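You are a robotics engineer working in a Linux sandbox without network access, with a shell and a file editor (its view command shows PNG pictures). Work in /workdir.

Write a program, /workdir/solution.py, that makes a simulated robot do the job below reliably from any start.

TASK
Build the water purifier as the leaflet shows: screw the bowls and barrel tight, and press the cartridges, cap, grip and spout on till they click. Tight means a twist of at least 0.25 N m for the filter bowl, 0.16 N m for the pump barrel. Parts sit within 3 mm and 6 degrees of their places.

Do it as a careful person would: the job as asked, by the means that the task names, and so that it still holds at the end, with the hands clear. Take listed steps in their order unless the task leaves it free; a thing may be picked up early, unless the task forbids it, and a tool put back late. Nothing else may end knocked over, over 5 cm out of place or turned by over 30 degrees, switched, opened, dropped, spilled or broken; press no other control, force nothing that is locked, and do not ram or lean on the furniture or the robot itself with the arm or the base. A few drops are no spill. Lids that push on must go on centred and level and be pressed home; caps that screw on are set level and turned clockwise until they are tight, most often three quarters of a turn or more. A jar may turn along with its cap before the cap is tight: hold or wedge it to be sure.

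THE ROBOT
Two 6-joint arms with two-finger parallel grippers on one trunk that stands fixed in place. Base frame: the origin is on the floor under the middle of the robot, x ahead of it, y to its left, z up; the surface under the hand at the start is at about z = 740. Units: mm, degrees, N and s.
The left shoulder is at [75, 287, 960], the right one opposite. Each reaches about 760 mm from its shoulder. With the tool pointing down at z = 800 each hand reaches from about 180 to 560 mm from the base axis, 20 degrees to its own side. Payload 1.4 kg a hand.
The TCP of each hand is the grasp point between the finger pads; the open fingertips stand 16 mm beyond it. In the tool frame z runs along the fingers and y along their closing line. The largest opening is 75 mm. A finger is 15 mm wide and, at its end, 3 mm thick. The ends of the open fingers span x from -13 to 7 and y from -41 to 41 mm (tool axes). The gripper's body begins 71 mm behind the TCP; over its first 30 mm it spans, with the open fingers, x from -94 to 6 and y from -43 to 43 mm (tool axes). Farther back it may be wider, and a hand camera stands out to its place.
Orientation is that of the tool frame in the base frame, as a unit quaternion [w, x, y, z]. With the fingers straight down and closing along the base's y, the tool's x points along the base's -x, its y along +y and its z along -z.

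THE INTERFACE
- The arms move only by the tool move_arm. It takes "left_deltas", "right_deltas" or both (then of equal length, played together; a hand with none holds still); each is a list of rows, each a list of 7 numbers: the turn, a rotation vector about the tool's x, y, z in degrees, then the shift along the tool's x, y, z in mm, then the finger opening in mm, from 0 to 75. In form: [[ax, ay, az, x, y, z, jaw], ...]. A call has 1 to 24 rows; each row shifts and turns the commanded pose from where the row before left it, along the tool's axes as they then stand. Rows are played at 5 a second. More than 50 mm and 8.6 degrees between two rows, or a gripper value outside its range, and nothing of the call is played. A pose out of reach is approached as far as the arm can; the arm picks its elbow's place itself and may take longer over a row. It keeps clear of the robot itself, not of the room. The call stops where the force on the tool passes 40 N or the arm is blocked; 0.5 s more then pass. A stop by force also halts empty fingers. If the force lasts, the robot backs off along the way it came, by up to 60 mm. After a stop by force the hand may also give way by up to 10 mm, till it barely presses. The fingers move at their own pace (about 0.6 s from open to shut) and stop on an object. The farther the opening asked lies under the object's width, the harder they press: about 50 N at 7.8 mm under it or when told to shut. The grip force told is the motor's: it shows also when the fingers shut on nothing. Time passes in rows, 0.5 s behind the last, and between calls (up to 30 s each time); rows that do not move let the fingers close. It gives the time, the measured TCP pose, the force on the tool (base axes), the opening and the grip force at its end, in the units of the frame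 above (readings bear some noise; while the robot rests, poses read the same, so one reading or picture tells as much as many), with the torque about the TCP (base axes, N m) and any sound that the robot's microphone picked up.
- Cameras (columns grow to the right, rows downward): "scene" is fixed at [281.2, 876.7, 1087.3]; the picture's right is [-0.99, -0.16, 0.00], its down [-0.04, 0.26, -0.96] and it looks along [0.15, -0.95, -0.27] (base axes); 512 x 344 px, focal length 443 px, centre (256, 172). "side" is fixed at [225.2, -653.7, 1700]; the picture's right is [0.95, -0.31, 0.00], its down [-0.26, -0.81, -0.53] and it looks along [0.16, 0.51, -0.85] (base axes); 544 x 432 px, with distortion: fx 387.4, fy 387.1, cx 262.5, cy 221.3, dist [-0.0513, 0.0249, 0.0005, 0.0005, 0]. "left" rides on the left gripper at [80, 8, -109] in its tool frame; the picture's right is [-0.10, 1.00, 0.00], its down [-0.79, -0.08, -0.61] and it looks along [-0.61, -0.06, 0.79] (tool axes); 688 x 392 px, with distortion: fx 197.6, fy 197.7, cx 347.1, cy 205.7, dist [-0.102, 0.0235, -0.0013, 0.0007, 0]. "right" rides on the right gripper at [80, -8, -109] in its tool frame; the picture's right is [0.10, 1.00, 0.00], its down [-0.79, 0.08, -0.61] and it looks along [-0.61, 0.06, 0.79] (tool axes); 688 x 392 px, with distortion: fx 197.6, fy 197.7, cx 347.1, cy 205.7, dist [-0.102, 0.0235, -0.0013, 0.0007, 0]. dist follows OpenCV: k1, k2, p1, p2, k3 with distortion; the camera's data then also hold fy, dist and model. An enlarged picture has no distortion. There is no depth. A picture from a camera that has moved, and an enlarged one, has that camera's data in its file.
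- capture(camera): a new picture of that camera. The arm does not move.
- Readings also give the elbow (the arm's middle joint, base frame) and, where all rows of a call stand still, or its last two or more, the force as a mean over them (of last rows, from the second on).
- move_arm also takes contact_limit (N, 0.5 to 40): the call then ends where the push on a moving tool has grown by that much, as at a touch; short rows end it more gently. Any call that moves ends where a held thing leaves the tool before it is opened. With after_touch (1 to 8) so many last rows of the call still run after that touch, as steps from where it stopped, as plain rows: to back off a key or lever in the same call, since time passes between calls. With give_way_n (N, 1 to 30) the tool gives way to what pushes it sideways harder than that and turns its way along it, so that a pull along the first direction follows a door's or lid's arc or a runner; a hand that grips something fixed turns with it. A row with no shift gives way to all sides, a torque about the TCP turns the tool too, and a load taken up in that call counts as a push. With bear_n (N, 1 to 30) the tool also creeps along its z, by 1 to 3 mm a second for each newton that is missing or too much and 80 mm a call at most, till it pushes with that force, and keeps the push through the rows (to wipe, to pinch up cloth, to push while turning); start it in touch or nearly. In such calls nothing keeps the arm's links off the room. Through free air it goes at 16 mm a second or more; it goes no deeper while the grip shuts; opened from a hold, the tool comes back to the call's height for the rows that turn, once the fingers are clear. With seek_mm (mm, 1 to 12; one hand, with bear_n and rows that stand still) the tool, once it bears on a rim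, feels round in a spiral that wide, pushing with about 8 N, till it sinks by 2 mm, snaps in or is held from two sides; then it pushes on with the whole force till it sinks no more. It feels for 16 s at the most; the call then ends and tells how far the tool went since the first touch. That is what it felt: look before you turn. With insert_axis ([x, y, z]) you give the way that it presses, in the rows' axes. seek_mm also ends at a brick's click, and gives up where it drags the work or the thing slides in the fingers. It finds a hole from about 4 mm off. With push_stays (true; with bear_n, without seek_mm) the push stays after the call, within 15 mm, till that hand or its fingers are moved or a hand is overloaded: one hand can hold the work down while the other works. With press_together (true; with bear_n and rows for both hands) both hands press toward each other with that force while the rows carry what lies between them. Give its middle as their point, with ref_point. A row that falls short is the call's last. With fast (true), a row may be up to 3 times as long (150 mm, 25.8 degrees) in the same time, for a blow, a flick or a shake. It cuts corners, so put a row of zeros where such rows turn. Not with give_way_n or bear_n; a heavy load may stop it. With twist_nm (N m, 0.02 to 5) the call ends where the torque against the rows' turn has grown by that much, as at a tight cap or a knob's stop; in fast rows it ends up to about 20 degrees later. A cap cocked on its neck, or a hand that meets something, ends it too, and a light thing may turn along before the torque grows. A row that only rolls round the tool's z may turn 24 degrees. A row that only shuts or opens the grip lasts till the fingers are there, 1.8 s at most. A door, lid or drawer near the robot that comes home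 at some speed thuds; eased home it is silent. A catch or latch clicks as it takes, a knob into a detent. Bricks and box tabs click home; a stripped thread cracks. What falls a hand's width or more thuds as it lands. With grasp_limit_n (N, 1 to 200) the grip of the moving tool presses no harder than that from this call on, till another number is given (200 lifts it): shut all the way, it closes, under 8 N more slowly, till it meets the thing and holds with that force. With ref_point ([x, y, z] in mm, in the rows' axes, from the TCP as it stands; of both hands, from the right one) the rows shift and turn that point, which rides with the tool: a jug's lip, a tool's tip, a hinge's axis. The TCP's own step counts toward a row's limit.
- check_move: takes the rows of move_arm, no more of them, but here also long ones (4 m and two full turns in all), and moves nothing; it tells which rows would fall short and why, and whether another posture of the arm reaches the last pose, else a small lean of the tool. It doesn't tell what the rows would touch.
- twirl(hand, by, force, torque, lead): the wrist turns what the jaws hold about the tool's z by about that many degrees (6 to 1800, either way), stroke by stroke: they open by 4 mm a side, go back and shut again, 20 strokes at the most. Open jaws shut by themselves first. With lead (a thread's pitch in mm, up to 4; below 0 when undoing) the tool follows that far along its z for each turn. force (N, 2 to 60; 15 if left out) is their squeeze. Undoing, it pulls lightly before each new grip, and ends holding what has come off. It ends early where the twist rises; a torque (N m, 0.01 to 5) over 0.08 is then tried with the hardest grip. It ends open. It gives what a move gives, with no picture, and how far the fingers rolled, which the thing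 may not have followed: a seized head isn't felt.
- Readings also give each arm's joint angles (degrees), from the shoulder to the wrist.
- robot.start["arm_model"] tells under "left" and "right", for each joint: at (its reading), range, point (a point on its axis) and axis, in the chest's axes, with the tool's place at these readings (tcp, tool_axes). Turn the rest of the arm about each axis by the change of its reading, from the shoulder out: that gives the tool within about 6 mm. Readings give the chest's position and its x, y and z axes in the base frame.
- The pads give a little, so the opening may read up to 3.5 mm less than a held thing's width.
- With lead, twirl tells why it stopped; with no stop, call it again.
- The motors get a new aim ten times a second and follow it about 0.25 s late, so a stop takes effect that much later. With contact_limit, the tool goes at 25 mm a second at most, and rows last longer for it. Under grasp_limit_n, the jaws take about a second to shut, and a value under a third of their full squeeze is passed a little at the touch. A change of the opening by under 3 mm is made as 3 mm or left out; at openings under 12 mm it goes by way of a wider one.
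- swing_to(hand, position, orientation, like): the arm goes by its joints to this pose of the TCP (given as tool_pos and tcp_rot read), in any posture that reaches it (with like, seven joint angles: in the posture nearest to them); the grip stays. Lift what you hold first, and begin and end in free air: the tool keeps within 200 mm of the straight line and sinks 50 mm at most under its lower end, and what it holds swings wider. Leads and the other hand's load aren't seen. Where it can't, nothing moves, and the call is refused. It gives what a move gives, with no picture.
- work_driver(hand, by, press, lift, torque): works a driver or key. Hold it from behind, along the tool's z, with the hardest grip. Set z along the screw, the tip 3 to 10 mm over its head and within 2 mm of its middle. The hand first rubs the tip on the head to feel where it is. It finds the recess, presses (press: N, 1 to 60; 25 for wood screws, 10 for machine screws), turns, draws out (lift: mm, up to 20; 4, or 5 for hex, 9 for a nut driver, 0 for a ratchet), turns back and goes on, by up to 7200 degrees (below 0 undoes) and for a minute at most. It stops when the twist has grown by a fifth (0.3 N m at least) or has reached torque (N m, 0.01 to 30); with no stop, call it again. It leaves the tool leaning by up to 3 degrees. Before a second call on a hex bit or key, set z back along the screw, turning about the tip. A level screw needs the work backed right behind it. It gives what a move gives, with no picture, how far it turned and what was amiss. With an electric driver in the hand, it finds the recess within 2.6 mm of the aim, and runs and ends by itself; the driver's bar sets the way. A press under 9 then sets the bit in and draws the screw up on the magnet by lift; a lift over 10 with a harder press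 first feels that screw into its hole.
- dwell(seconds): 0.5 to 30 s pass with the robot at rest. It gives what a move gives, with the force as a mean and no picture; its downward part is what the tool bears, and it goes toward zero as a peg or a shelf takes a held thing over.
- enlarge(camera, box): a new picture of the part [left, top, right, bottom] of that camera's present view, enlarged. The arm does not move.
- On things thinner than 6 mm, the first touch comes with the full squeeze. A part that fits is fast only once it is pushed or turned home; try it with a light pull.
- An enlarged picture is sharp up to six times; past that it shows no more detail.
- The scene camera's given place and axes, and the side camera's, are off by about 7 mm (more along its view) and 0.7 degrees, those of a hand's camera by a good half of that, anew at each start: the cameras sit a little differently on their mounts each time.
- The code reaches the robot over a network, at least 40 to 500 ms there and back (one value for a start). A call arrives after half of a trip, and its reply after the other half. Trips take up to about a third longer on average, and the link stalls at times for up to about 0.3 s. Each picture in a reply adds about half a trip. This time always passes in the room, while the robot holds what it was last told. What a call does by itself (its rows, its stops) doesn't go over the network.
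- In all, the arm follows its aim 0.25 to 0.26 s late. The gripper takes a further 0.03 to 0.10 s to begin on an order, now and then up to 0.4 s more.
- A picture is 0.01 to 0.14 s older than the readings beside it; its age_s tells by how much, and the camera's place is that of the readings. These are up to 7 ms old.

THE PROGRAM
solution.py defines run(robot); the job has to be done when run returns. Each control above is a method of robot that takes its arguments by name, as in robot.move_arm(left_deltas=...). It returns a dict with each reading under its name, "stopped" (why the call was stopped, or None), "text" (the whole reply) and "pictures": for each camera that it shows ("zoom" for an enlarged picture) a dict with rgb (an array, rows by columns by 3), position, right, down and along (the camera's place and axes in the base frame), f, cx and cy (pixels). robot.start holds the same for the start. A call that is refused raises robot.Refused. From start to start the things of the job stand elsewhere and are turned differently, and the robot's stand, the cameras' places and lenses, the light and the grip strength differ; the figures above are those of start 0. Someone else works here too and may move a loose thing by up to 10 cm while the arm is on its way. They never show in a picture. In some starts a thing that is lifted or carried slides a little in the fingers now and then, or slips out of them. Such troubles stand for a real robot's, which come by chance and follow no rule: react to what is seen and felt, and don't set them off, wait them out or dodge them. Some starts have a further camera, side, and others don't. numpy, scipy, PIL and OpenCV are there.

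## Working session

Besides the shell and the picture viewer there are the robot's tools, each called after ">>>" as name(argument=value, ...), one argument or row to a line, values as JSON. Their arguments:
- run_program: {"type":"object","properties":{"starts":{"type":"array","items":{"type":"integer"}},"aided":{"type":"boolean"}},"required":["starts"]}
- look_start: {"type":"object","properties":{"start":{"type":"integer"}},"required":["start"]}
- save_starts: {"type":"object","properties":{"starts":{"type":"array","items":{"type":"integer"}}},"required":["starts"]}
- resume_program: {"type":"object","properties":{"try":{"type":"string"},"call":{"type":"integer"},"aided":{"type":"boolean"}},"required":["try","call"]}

Start 0 reads:
time_s: 0.0
left_tool_pos: [252.1, 103.7, 1015.2]
left_tcp_rot: [0.001, 0.003, 1.0, -0.005]
left_contact_force: [-0.3, 0.1, 0.1]
left_ft_torque: [-0.02, -0.01, 0.01]
left_finger_gap: 75.0
left_grip_force: 0.1
left_joint angles: [39.6, 7.6, 0.0, 88.5, 83.5, 89.6, 39.3]
left_elbow: [103.1, 264.9, 1222.0]
right_tool_pos: [248.6, -477.7, 1011.0]
right_tcp_rot: [0.004, 0.004, 1.0, -0.007]
right_contact_force: [-0.4, -0.4, -0.2]
right_ft_torque: [0.01, 0.02, 0.0]
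right_finger_gap: 75.0
right_grip_force: 0.2
right_joint angles: [-37.2, 4.1, 0.0, 93.2, 81.9, 90.3, -36.8]
right_elbow: [90.9, -323.0, 1223.0]
chest position: [-0.0, 0.1, 960.2]
chest axes: [[1.0, -0.0004, 0.0], [0.0004, 1.0, 0.0], [0.0, 0.0, 1.0]]
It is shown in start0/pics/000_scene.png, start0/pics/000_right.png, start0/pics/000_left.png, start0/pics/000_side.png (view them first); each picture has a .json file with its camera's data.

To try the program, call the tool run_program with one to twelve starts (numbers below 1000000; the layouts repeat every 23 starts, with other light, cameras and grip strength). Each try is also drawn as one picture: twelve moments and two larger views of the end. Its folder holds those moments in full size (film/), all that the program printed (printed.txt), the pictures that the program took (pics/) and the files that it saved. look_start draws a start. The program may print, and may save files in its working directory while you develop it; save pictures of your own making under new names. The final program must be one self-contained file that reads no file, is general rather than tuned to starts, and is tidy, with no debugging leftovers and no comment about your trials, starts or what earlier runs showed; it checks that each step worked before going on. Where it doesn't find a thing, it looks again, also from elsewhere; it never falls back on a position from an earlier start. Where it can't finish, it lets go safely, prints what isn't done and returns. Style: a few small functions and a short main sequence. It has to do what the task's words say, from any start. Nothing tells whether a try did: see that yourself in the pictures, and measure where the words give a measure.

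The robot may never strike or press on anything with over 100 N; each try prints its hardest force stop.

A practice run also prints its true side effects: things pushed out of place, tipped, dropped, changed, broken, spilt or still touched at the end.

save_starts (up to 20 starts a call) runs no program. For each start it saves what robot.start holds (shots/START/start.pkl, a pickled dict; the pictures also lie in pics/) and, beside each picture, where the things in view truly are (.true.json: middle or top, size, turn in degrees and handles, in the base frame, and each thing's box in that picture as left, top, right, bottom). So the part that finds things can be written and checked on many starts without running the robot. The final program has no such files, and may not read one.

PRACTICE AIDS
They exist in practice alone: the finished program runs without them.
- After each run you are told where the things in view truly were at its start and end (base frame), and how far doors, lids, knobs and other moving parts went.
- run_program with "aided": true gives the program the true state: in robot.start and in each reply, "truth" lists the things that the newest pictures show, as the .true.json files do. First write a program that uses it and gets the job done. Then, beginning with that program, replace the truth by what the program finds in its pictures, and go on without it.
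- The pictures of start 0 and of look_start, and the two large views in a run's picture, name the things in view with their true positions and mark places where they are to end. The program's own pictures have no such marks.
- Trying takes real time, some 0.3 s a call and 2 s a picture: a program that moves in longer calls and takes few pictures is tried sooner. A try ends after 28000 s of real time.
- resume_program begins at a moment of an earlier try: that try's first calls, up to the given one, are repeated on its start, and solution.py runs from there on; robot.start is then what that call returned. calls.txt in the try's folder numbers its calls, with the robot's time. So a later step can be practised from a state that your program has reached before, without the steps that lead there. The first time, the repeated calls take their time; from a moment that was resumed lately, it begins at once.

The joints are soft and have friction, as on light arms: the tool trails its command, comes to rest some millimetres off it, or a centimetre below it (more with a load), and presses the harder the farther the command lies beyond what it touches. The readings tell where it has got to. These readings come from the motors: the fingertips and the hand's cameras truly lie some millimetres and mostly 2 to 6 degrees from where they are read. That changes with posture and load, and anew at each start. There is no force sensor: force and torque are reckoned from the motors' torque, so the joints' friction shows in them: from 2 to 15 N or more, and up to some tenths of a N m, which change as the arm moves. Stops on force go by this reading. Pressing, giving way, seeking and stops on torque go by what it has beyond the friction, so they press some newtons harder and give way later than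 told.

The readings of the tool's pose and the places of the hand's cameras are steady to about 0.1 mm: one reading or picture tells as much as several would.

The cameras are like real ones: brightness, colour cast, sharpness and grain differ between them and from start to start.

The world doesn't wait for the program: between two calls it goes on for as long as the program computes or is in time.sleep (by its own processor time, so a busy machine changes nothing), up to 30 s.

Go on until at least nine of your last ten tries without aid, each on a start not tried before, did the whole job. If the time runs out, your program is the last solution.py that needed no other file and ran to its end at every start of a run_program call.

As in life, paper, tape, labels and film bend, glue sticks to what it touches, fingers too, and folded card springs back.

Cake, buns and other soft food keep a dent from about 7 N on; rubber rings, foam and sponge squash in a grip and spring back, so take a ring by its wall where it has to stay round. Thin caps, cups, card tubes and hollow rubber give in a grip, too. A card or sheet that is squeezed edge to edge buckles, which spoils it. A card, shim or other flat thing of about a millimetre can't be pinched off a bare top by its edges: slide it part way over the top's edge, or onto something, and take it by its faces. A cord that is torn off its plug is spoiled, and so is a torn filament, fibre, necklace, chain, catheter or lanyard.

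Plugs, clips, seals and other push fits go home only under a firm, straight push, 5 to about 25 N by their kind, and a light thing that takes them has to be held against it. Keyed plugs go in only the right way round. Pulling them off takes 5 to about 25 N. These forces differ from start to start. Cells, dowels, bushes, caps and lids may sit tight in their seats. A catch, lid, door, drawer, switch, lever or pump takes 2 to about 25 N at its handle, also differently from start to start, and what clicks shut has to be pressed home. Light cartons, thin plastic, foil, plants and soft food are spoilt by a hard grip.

```bash
cd /workdir; ls -laR . | head -60; cat start0/pics/*.json | head -150; nproc; python3 -c "import cv2, scipy, numpy; print(cv2.__version__, scipy.__version__, numpy.__version__)"
```

```text
.:
total 16
drwxr-xr-x  4 agent agent 4096 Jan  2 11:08 .
drwxr-xr-x 22 root  root  4096 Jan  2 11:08 ..
drwxr-xr-x  2 agent agent 4096 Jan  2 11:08 pics
drwxr-xr-x  3 agent agent 4096 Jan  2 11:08 start0

./pics:
total 8
drwxr-xr-x 2 agent agent 4096 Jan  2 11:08 .
drwxr-xr-x 4 agent agent 4096 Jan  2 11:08 ..

./start0:
total 12
drwxr-xr-x 3 agent agent 4096 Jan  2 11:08 .
drwxr-xr-x 4 agent agent 4096 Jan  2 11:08 ..
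drwxr-xr-x 2 agent agent 4096 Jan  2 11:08 pics

./start0/pics:
total 1508
drwxr-xr-x 2 agent agent   4096 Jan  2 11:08 .
drwxr-xr-x 3 agent agent   4096 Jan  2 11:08 ..
-rw-r--r-- 1 agent agent    276 Jan  1  1970 000_left.json
-rw-r--r-- 1 agent agent 381822 Jan  1  1970 000_left.png
-rw-r--r-- 1 agent agent    275 Jan  1  1970 000_right.json
-rw-r--r-- 1 agent agent 396991 Jan  1  1970 000_right.png
-rw-r--r-- 1 agent agent    196 Jan  1  1970 000_scene.json
-rw-r--r-- 1 agent agent 371960 Jan  1  1970 000_scene.png
-rw-r--r-- 1 agent agent    275 Jan  1  1970 000_side.json
-rw-r--r-- 1 agent agent 360858 Jan  1  1970 000_side.png
{"position": [172.3, 114.5, 1122.7], "right": [0.1022, 0.9947, -0.0083], "down": [0.7852, -0.0756, 0.6146], "along": [0.6108, -0.0693, -0.7887], "f": 197.6, "cx": 347.1, "cy": 205.7, "fy": 197.7, "dist": [-0.102, 0.0235, -0.0013, 0.0007, 0], "model": "radial", "age_s": 0.078}{"position": [166.4, -482.7, 1119.6], "right": [-0.0907, 0.9959, -0.0123], "down": [0.7818, 0.0788, 0.6185], "along": [0.6169, 0.0465, -0.7857], "f": 197.6, "cx": 347.1, "cy": 205.7, "fy": 197.7, "dist": [-0.102, 0.0235, -0.0013, 0.0007, 0], "model": "radial", "age_s": 0.09}{"position": [281.2, 876.7, 1087.3], "right": [-0.9877, -0.1563, 0.0], "down": [-0.0419, 0.2647, -0.9634], "along": [0.1506, -0.9516, -0.268], "f": 443.1, "cx": 256.0, "cy": 172.0, "age_s": 0.084}{"position": [225.2, -653.7, 1700.0], "right": [0.9521, -0.3058, 0.0], "down": [-0.2589, -0.8061, -0.5322], "along": [0.1627, 0.5067, -0.8466], "f": 387.4, "cx": 262.5, "cy": 221.3, "fy": 387.1, "dist": [-0.0513, 0.0249, 0.0005, 0.0005, 0], "model": "radial", "age_s": 0.086}2
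4.12.0 1.16.1 2.3.5
```

View /workdir/start0/pics/000_scene.png

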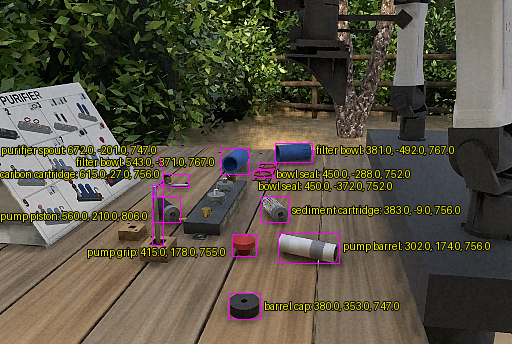

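View /workdir/start0/pics/000_right.png

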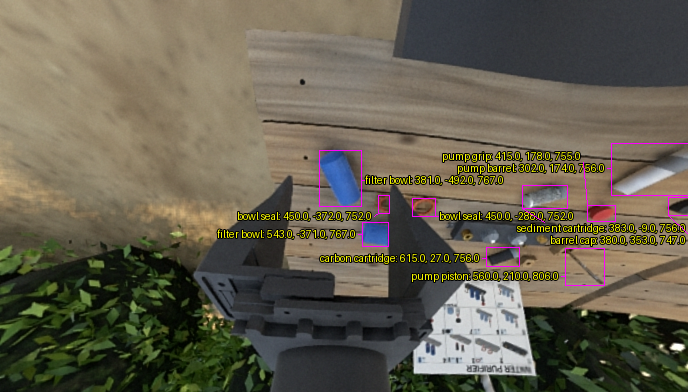

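View /workdir/start0/pics/000_left.png

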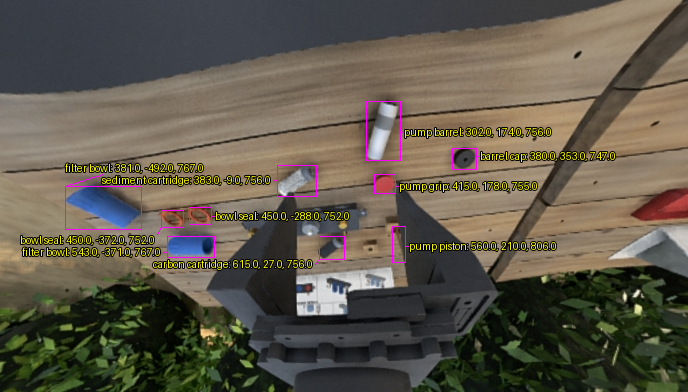

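View /workdir/start0/pics/000_side.png

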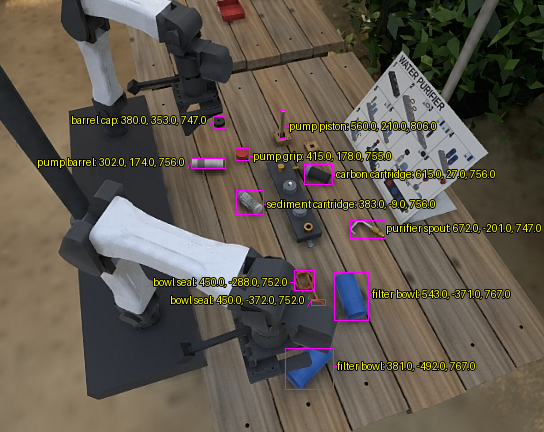

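>>> save_starts(
  starts=[0,1,2,3,4,5,6,7,8,9,10,11],
)

```text
shots/0: start.pkl, pics/000_scene.true.json, pics/000_right.true.json, pics/000_left.true.json, pics/000_side.true.json
shots/1: start.pkl, pics/000_scene.true.json, pics/000_right.true.json, pics/000_left.true.json, pics/000_side.true.json
shots/2: start.pkl, pics/000_scene.true.json, pics/000_right.true.json, pics/000_left.true.json, pics/000_side.true.json
shots/3: start.pkl, pics/000_scene.true.json, pics/000_right.true.json, pics/000_left.true.json, pics/000_side.true.json
shots/4: start.pkl, pics/000_scene.true.json, pics/000_right.true.json, pics/000_left.true.json, pics/000_side.true.json
shots/5: start.pkl, pics/000_scene.true.json, pics/000_right.true.json, pics/000_left.true.json, pics/000_side.true.json
shots/6: start.pkl, pics/000_scene.true.json, pics/000_right.true.json, pics/000_left.true.json, pics/000_side.true.json
shots/7: start.pkl, pics/000_scene.true.json, pics/000_right.true.json, pics/000_left.true.json, pics/000_side.true.json
shots/8: start.pkl, pics/000_scene.true.json, pics/000_right.true.json, pics/000_left.true.json, pics/000_side.true.json
shots/9: start.pkl, pics/000_scene.true.json, pics/000_right.true.json, pics/000_left.true.json, pics/000_side.true.json
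shots/10: start.pkl, pics/000_scene.true.json, pics/000_right.true.json, pics/000_left.true.json, pics/000_side.true.json
shots/11: start.pkl, pics/000_scene.true.json, pics/000_right.true.json, pics/000_left.true.json, pics/000_side.true.json
```

```bash
cd /workdir; cat > solution.py <<'EOF'
import pickle
def run(robot):
    s = robot.start
    print({k:(v if k not in('pictures',) else list(v)) for k,v in s.items()})
    print([m for m in dir(robot) if not m.startswith('__')])
    r = robot.enlarge(camera="side", box=[340,40,500,230])
    print(r['text'])
    r = robot.enlarge(camera="scene", box=[0,80,130,250])
    r = robot.enlarge(camera="right", box=[410,275,540,380])
    r = robot.enlarge(camera="side", box=[250,100,350,260])
    r = robot.enlarge(camera="scene", box=[110,140,290,280])
EOF
```

```text
(no output)
```

>>> run_program(
  starts=[0],
  aided=true,
)

```text
start 0: the program ran to its end; ended at 1 s after 5 calls; force stops 0; side effects: none; picture: runs/002_start0/film.png
truly, at the start (base frame, mm): bowl seal middle [450.0, -288.0, 752.0], turned -90.0 degrees; bowl seal middle [450.0, -372.0, 752.0], turned -90.0 degrees; pump piston middle [560.0, 210.0, 806.0], turned -90.0 degrees; sediment cartridge middle [383.0, -9.0, 756.0], turned -63.0 degrees; carbon cartridge middle [615.0, 27.0, 756.0], turned -49.0 degrees; filter bowl middle [381.0, -492.0, 767.0], turned 25.0 degrees; filter bowl middle [543.0, -371.0, 767.0], turned 85.0 degrees; pump barrel middle [302.0, 174.0, 756.0], turned -18.0 degrees; barrel cap middle [380.0, 353.0, 747.0], turned 163.0 degrees; pump grip middle [415.0, 178.0, 755.0], turned -10.0 degrees; purifier spout middle [672.0, -201.0, 747.0], turned -150.0 degrees
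truly, at the end (base frame, mm): bowl seal middle [450.0, -288.0, 752.0], turned -90.0 degrees; bowl seal middle [450.0, -372.0, 752.0], turned -90.0 degrees; pump piston middle [560.0, 210.0, 806.0], turned -90.0 degrees; sediment cartridge middle [383.0, -9.0, 756.0], turned -63.0 degrees; carbon cartridge middle [615.0, 27.0, 756.0], turned -49.0 degrees; filter bowl middle [381.0, -492.0, 767.0], turned 25.0 degrees; filter bowl middle [543.0, -371.0, 767.0], turned 85.0 degrees; pump barrel middle [302.0, 174.0, 756.0], turned -18.0 degrees; barrel cap middle [380.0, 353.0, 747.0], turned 163.0 degrees; pump grip middle [415.0, 178.0, 755.0], turned -10.0 degrees; purifier spout middle [672.0, -201.0, 747.0], turned -150.0 degrees
 756.0], 'size': [33.0, 33.0, 80.0], 'yaw': -49.0, 'tilt': 90, 'foot_top_z': [740.0, 773.0]}, {'name': 'filter bowl', 'centre': [381.0, -492.0, 767.0], 'size': [54.0, 54.0, 108.0], 'yaw': 25.0, 'tilt': 90, 'foot_top_z': [740.0, 794.0]}, {'name': 'filter bowl', 'centre': [543.0, -371.0, 767.0], 'size': [54.0, 54.0, 108.0], 'yaw': 85.0, 'tilt': 90, 'foot_top_z': [740.0, 794.0]}, {'name': 'pump barrel', 'centre': [302.0, 174.0, 756.0], 'size': [32.0, 32.0, 100.0], 'yaw': -18.0, 'tilt': 90, 'foot_top_z': [740.0, 772.0]}, {'name': 'barrel cap', 'centre': [380.0, 353.0, 747.0], 'size': [42.0, 42.0, 15.0], 'yaw': 163.0, 'tilt': 0, 'foot_top_z': [740.0, 755.0]}, {'name': 'pump grip', 'centre': [415.0, 178.0, 755.0], 'size': [42.0, 42.0, 31.0], 'yaw': -10.0, 'tilt': 0, 'foot_top_z': [740.0, 771.0]}, {'name': 'purifier spout', 'centre': [672.0, -201.0, 747.0], 'size': [59.0, 20.0, 90.0], 'yaw': -150.0, 'tilt': 91, 'foot_top_z': [733.0, 761.0]}], 'pictures': ['scene', 'right', 'left', 'side'], 'arm_model': {'left': {'at': [39.55, 7.64, 0.0, 88.45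, 83.46, 89.6, 39.32], 'range': [[-148.0, 173.0], [-88.0, 118.0], [0.0, 0.0], [2.0, 175.0], [-88.0, 88.0], [2.0, 178.0], [-118.0, 118.0]], 'point': [[60.0, 300.0, -40.9], [75.4, 287.2, 0.0], [75.4, 287.2, 0.0], [102.5, 264.9, 261.7], [295.2, 105.7, 295.3], [326.1, 80.2, 221.6], [295.7, 105.0, 186.0]], 'axis': [[0.0, 0.0, -1.0], [0.6368, 0.771, 0.0], [0.0, 0.0, 0.0], [0.6368, 0.771, 0.0], [0.6368, 0.771, 0.0], [0.771, -0.6368, 0.0078], [-0.0016, 0.0103, 0.9999]], 'slides': [False, False, False, False, False, False, False], 'tcp': [251.9, 103.8, 55.0], 'tool_axes': [[-1.0, 0.0042, -0.0016], [0.0042, 0.9999, -0.0103], [0.0016, -0.0103, -0.9999]]}, 'right': {'at': [-37.19, 4.05, 0.0, 93.24, 81.86, 90.32, -36.84], 'range': [[-148.0, 173.0], [-88.0, 118.0], [0.0, 0.0], [2.0, 175.0], [-88.0, 88.0], [2.0, 178.0], [-118.0, 118.0]], 'point': [[60.0, -300.0, -40.9], [75.9, -312.1, 0.0], [75.9, -312.1, 0.0], [90.8, -323.3, 263.3], [290.5, -474.8, 291.7], [322.8, -499.4, 218.3], [291.6, -476.0, 182.4]], 'axis': [[0.0, 0.0, 1.0], [0.6044, 0.7967, 0.0], [0.0, 0.0, 0.0], [0.6044, 0.7967, 0.0], [0.6044, 0.7967, 0.0], [-0.7966, 0.6044, -0.0147], [0.0084, -0.0133, -0.9999]], 'slides': [False, False, False, False, False, False, False], 'tcp': [248.7, -477.5, 51.1], 'tool_axes': [[-0.9999, 0.006, -0.0085], [0.0061, 0.9999, -0.0133], [0.0084, -0.0133, -0.9999]]}}}
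['Refused', '_answer', '_n', 'start']
2.24 times; it has an f, cx and cy of its own
```

```bash
cd /workdir; ls -R runs | head -50; cat runs/002_start0/calls.txt; head -c 5000 runs/002_start0/printed.txt; echo; cat shots/0/pics/000_side.true.json
```

```text
runs:
002_start0

runs/002_start0:
calls.txt
film
film.png
pics
printed.txt
solution.py

runs/002_start0/film:
00_0s.png
01_0s.png
02_0s.png
03_0s.png
04_0s.png
05_0s.png
06_1s.png
07_1s.png
08_1s.png
09_1s.png
10_1s.png
11_1s.png

runs/002_start0/pics:
000_left.json
000_left.png
000_right.json
000_right.png
000_scene.json
000_scene.png
000_side.json
000_side.png
001_zoom.json
001_zoom.png
002_zoom.json
002_zoom.png
003_zoom.json
003_zoom.png
004_zoom.json
004_zoom.png
005_zoom.json
005_zoom.png
1 0.1 s enlarge
2 0.2 s enlarge
3 0.4 s enlarge
4 0.5 s enlarge
5 0.7 s enlarge
{'stopped': None, 'text': 'time_s: 0.0\nleft_tool_pos: [252.1, 103.7, 1015.2]\nleft_tcp_rot: [0.001, 0.003, 1.0, -0.005]\nleft_contact_force: [-0.3, 0.1, 0.1]\nleft_ft_torque: [-0.02, -0.01, 0.01]\nleft_finger_gap: 75.0\nleft_grip_force: 0.1\nleft_joint angles: [39.6, 7.6, 0.0, 88.5, 83.5, 89.6, 39.3]\nleft_elbow: [103.1, 264.9, 1222.0]\nright_tool_pos: [248.6, -477.7, 1011.0]\nright_tcp_rot: [0.004, 0.004, 1.0, -0.007]\nright_contact_force: [-0.4, -0.4, -0.2]\nright_ft_torque: [0.01, 0.02, 0.0]\nright_finger_gap: 75.0\nright_grip_force: 0.2\nright_joint angles: [-37.2, 4.1, 0.0, 93.2, 81.9, 90.3, -36.8]\nright_elbow: [90.9, -323.0, 1223.0]\nchest position: [-0.0, 0.1, 960.2]\nchest axes: [[1.0, -0.0004, 0.0], [0.0004, 1.0, 0.0], [0.0, 0.0, 1.0]]', 'time_s': 0.0, 'left_tool_pos': [252.1, 103.7, 1015.2], 'left_tcp_rot': [0.001, 0.003, 1.0, -0.005], 'left_contact_force': [-0.3, 0.1, 0.1], 'left_ft_torque': [-0.02, -0.01, 0.01], 'left_finger_gap':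 75.0, 'left_grip_force': 0.1, 'left_joint angles': [39.6, 7.6, 0.0, 88.5, 83.5, 89.6, 39.3], 'left_elbow': [103.1, 264.9, 1222.0], 'right_tool_pos': [248.6, -477.7, 1011.0], 'right_tcp_rot': [0.004, 0.004, 1.0, -0.007], 'right_contact_force': [-0.4, -0.4, -0.2], 'right_ft_torque': [0.01, 0.02, 0.0], 'right_finger_gap': 75.0, 'right_grip_force': 0.2, 'right_joint angles': [-37.2, 4.1, 0.0, 93.2, 81.9, 90.3, -36.8], 'right_elbow': [90.9, -323.0, 1223.0], 'chest position': [-0.0, 0.1, 960.2], 'chest axes': [[1.0, -0.0004, 0.0], [0.0004, 1.0, 0.0], [0.0, 0.0, 1.0]], 'truth': [{'name': 'bowl seal', 'centre': [450.0, -288.0, 752.0], 'size': [53.0, 53.0, 4.0], 'yaw': -90.0, 'tilt': 0, 'foot_top_z': [750.0, 754.0]}, {'name': 'bowl seal', 'centre': [450.0, -372.0, 752.0], 'size': [53.0, 53.0, 4.0], 'yaw': -90.0, 'tilt': 0, 'foot_top_z': [750.0, 754.0]}, {'name': 'pump piston', 'centre': [560.0, 210.0, 806.0], 'size': [22.0, 22.0, 125.0], 'yaw': -90.0, 'tilt': 0, 'foot_top_z': [744.0, 869.0]}, {'name': 'sediment cartridge', 'centre': [383.0, -9.0, 756.0], 'size': [33.0, 33.0, 80.0], 'yaw': -63.0, 'tilt': 90, 'foot_top_z': [740.0, 773.0]}, {'name': 'carbon cartridge', 'centre': [615.0, 27.0, 756.0], 'size': [33.0, 33.0, 80.0], 'yaw': -49.0, 'tilt': 90, 'foot_top_z': [740.0, 773.0]}, {'name': 'filter bowl', 'centre': [381.0, -492.0, 767.0], 'size': [54.0, 54.0, 108.0], 'yaw': 25.0, 'tilt': 90, 'foot_top_z': [740.0, 794.0]}, {'name': 'filter bowl', 'centre': [543.0, -371.0, 767.0], 'size': [54.0, 54.0, 108.0], 'yaw': 85.0, 'tilt': 90, 'foot_top_z': [740.0, 794.0]}, {'name': 'pump barrel', 'centre': [302.0, 174.0, 756.0], 'size': [32.0, 32.0, 100.0], 'yaw': -18.0, 'tilt': 90, 'foot_top_z': [740.0, 772.0]}, {'name': 'barrel cap', 'centre': [380.0, 353.0, 747.0], 'size': [42.0, 42.0, 15.0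], 'yaw': 163.0, 'tilt': 0, 'foot_top_z': [740.0, 755.0]}, {'name': 'pump grip', 'centre': [415.0, 178.0, 755.0], 'size': [42.0, 42.0, 31.0], 'yaw': -10.0, 'tilt': 0, 'foot_top_z': [740.0, 771.0]}, {'name': 'purifier spout', 'centre': [672.0, -201.0, 747.0], 'size': [59.0, 20.0, 90.0], 'yaw': -150.0, 'tilt': 91, 'foot_top_z': [733.0, 761.0]}], 'pictures': ['scene', 'right', 'left', 'side'], 'arm_model': {'left': {'at': [39.55, 7.64, 0.0, 88.45, 83.46, 89.6, 39.32], 'range': [[-148.0, 173.0], [-88.0, 118.0], [0.0, 0.0], [2.0, 175.0], [-88.0, 88.0], [2.0, 178.0], [-118.0, 118.0]], 'point': [[60.0, 300.0, -40.9], [75.4, 287.2, 0.0], [75.4, 287.2, 0.0], [102.5, 264.9, 261.7], [295.2, 105.7, 295.3], [326.1, 80.2, 221.6], [295.7, 105.0, 186.0]], 'axis': [[0.0, 0.0, -1.0], [0.6368, 0.771, 0.0], [0.0, 0.0, 0.0], [0.6368, 0.771, 0.0], [0.6368, 0.771, 0.0], [0.771, -0.6368, 0.0078], [-0.0016, 0.0103, 0.9999]], 'slides': [False, False, False, False, False, False, False], 'tcp': [251.9, 103.8, 55.0], 'tool_axes': [[-1.0, 0.0042, -0.0016], [0.0042, 0.9999, -0.0103], [0.0016, -0.0103, -0.9999]]}, 'right': {'at': [-37.19, 4.05, 0.0, 93.24, 81.86, 90.32, -36.84], 'range': [[-148.0, 173.0], [-88.0, 118.0], [0.0, 0.0], [2.0, 175.0], [-88.0, 88.0], [2.0, 178.0], [-118.0, 118.0]], 'point': [[60.0, -300.0, -40.9], [75.9, -312.1, 0.0], [75.9, -312.1, 0.0], [90.8, -323.3, 263.3], [290.5, -474.8, 291.7], [322.8, -499.4, 218.3], [291.6, -476.0, 182.4]], 'axis': [[0.0, 0.0, 1.0], [0.6044, 0.7967, 0.0], [0.0, 0.0, 0.0], [0.6044, 0.7967, 0.0], [0.6044, 0.7967, 0.0], [-0.7966, 0.6044, -0.0147], [0.0084, -0.0133, -0.9999]], 'slides': [False, False, False, False, False, False, False], 'tcp': [248.7, -477.5, 51.1], 'tool_axes': [[-0.9999, 0.006, -0.0085], [0.0061, 0.9999, -0.0133], [0.0084, -0.0133, -0.9999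]]}}}
['Refused', '_answer', '_n', 'start']
2.24 times; it has an f, cx and cy of its own

{"time_s": 0.0, "things": [{"name": "bowl seal", "centre": [450.0, -288.0, 752.0], "size": [53.0, 53.0, 4.0], "yaw": -90.0, "tilt": 0, "foot_top_z": [750.0, 754.0], "box": [294, 270, 314, 290]}, {"name": "bowl seal", "centre": [450.0, -372.0, 752.0], "size": [53.0, 53.0, 4.0], "yaw": -90.0, "tilt": 0, "foot_top_z": [750.0, 754.0], "box": [311, 299, 325, 305]}, {"name": "pump piston", "centre": [560.0, 210.0, 806.0], "size": [22.0, 22.0, 125.0], "yaw": -90.0, "tilt": 0, "foot_top_z": [744.0, 869.0], "box": [279, 110, 285, 138]}, {"name": "sediment cartridge", "centre": [383.0, -9.0, 756.0], "size": [33.0, 33.0, 80.0], "yaw": -63.0, "tilt": 90, "foot_top_z": [740.0, 773.0], "box": [236, 190, 263, 214]}, {"name": "carbon cartridge", "centre": [615.0, 27.0, 756.0], "size": [33.0, 33.0, 80.0], "yaw": -49.0, "tilt": 90, "foot_top_z": [740.0, 773.0], "box": [304, 164, 332, 184]}, {"name": "filter bowl", "centre": [381.0, -492.0, 767.0], "size": [54.0, 54.0, 108.0], "yaw": 25.0, "tilt": 90, "foot_top_z": [740.0, 794.0], "box": [285, 348, 333, 389]}, {"name": "filter bowl", "centre": [543.0, -371.0, 767.0], "size": [54.0, 54.0, 108.0], "yaw": 85.0, "tilt": 90, "foot_top_z": [740.0, 794.0], "box": [334, 272, 368, 320]}, {"name": "pump barrel", "centre": [302.0, 174.0, 756.0], "size": [32.0, 32.0, 100.0], "yaw": -18.0, "tilt": 90, "foot_top_z": [740.0, 772.0], "box": [191, 158, 225, 168]}, {"name": "barrel cap", "centre": [380.0, 353.0, 747.0], "size": [42.0, 42.0, 15.0], "yaw": 163.0, "tilt": 0, "foot_top_z": [740.0, 755.0], "box": [213, 116, 225, 128]}, {"name": "pump grip", "centre": [415.0, 178.0, 755.0], "size": [42.0, 42.0, 31.0], "yaw": -10.0, "tilt": 0, "foot_top_z": [740.0, 771.0], "box":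 [235, 148, 249, 160]}, {"name": "purifier spout", "centre": [672.0, -201.0, 747.0], "size": [59.0, 20.0, 90.0], "yaw": -150.0, "tilt": 91, "foot_top_z": [733.0, 761.0], "box": [350, 220, 385, 238]}]}
```

View /workdir/runs/002_start0/pics/001_zoom.png

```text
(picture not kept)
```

View /workdir/runs/002_start0/pics/003_zoom.png

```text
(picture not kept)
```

View /workdir/runs/002_start0/pics/005_zoom.png

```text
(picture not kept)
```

View /workdir/runs/002_start0/film.png

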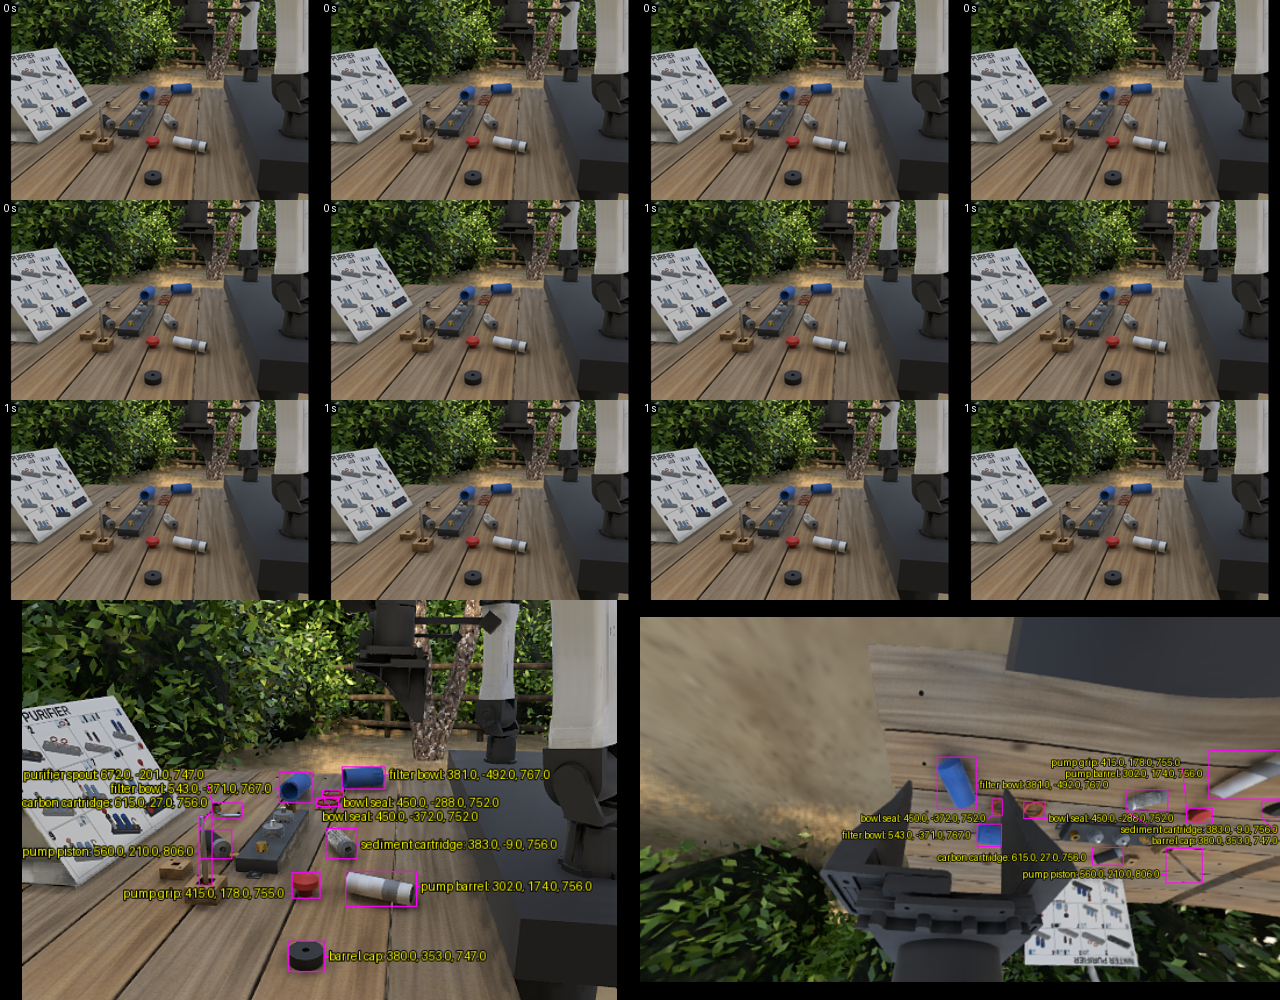

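>>> save_starts(
  starts=[12,13,14],
)

```text
shots/12: start.pkl, pics/000_scene.true.json, pics/000_right.true.json, pics/000_left.true.json, pics/000_side.true.json
shots/13: start.pkl, pics/000_scene.true.json, pics/000_right.true.json, pics/000_left.true.json, pics/000_side.true.json
shots/14: start.pkl, pics/000_scene.true.json, pics/000_right.true.json, pics/000_left.true.json, pics/000_side.true.json
```

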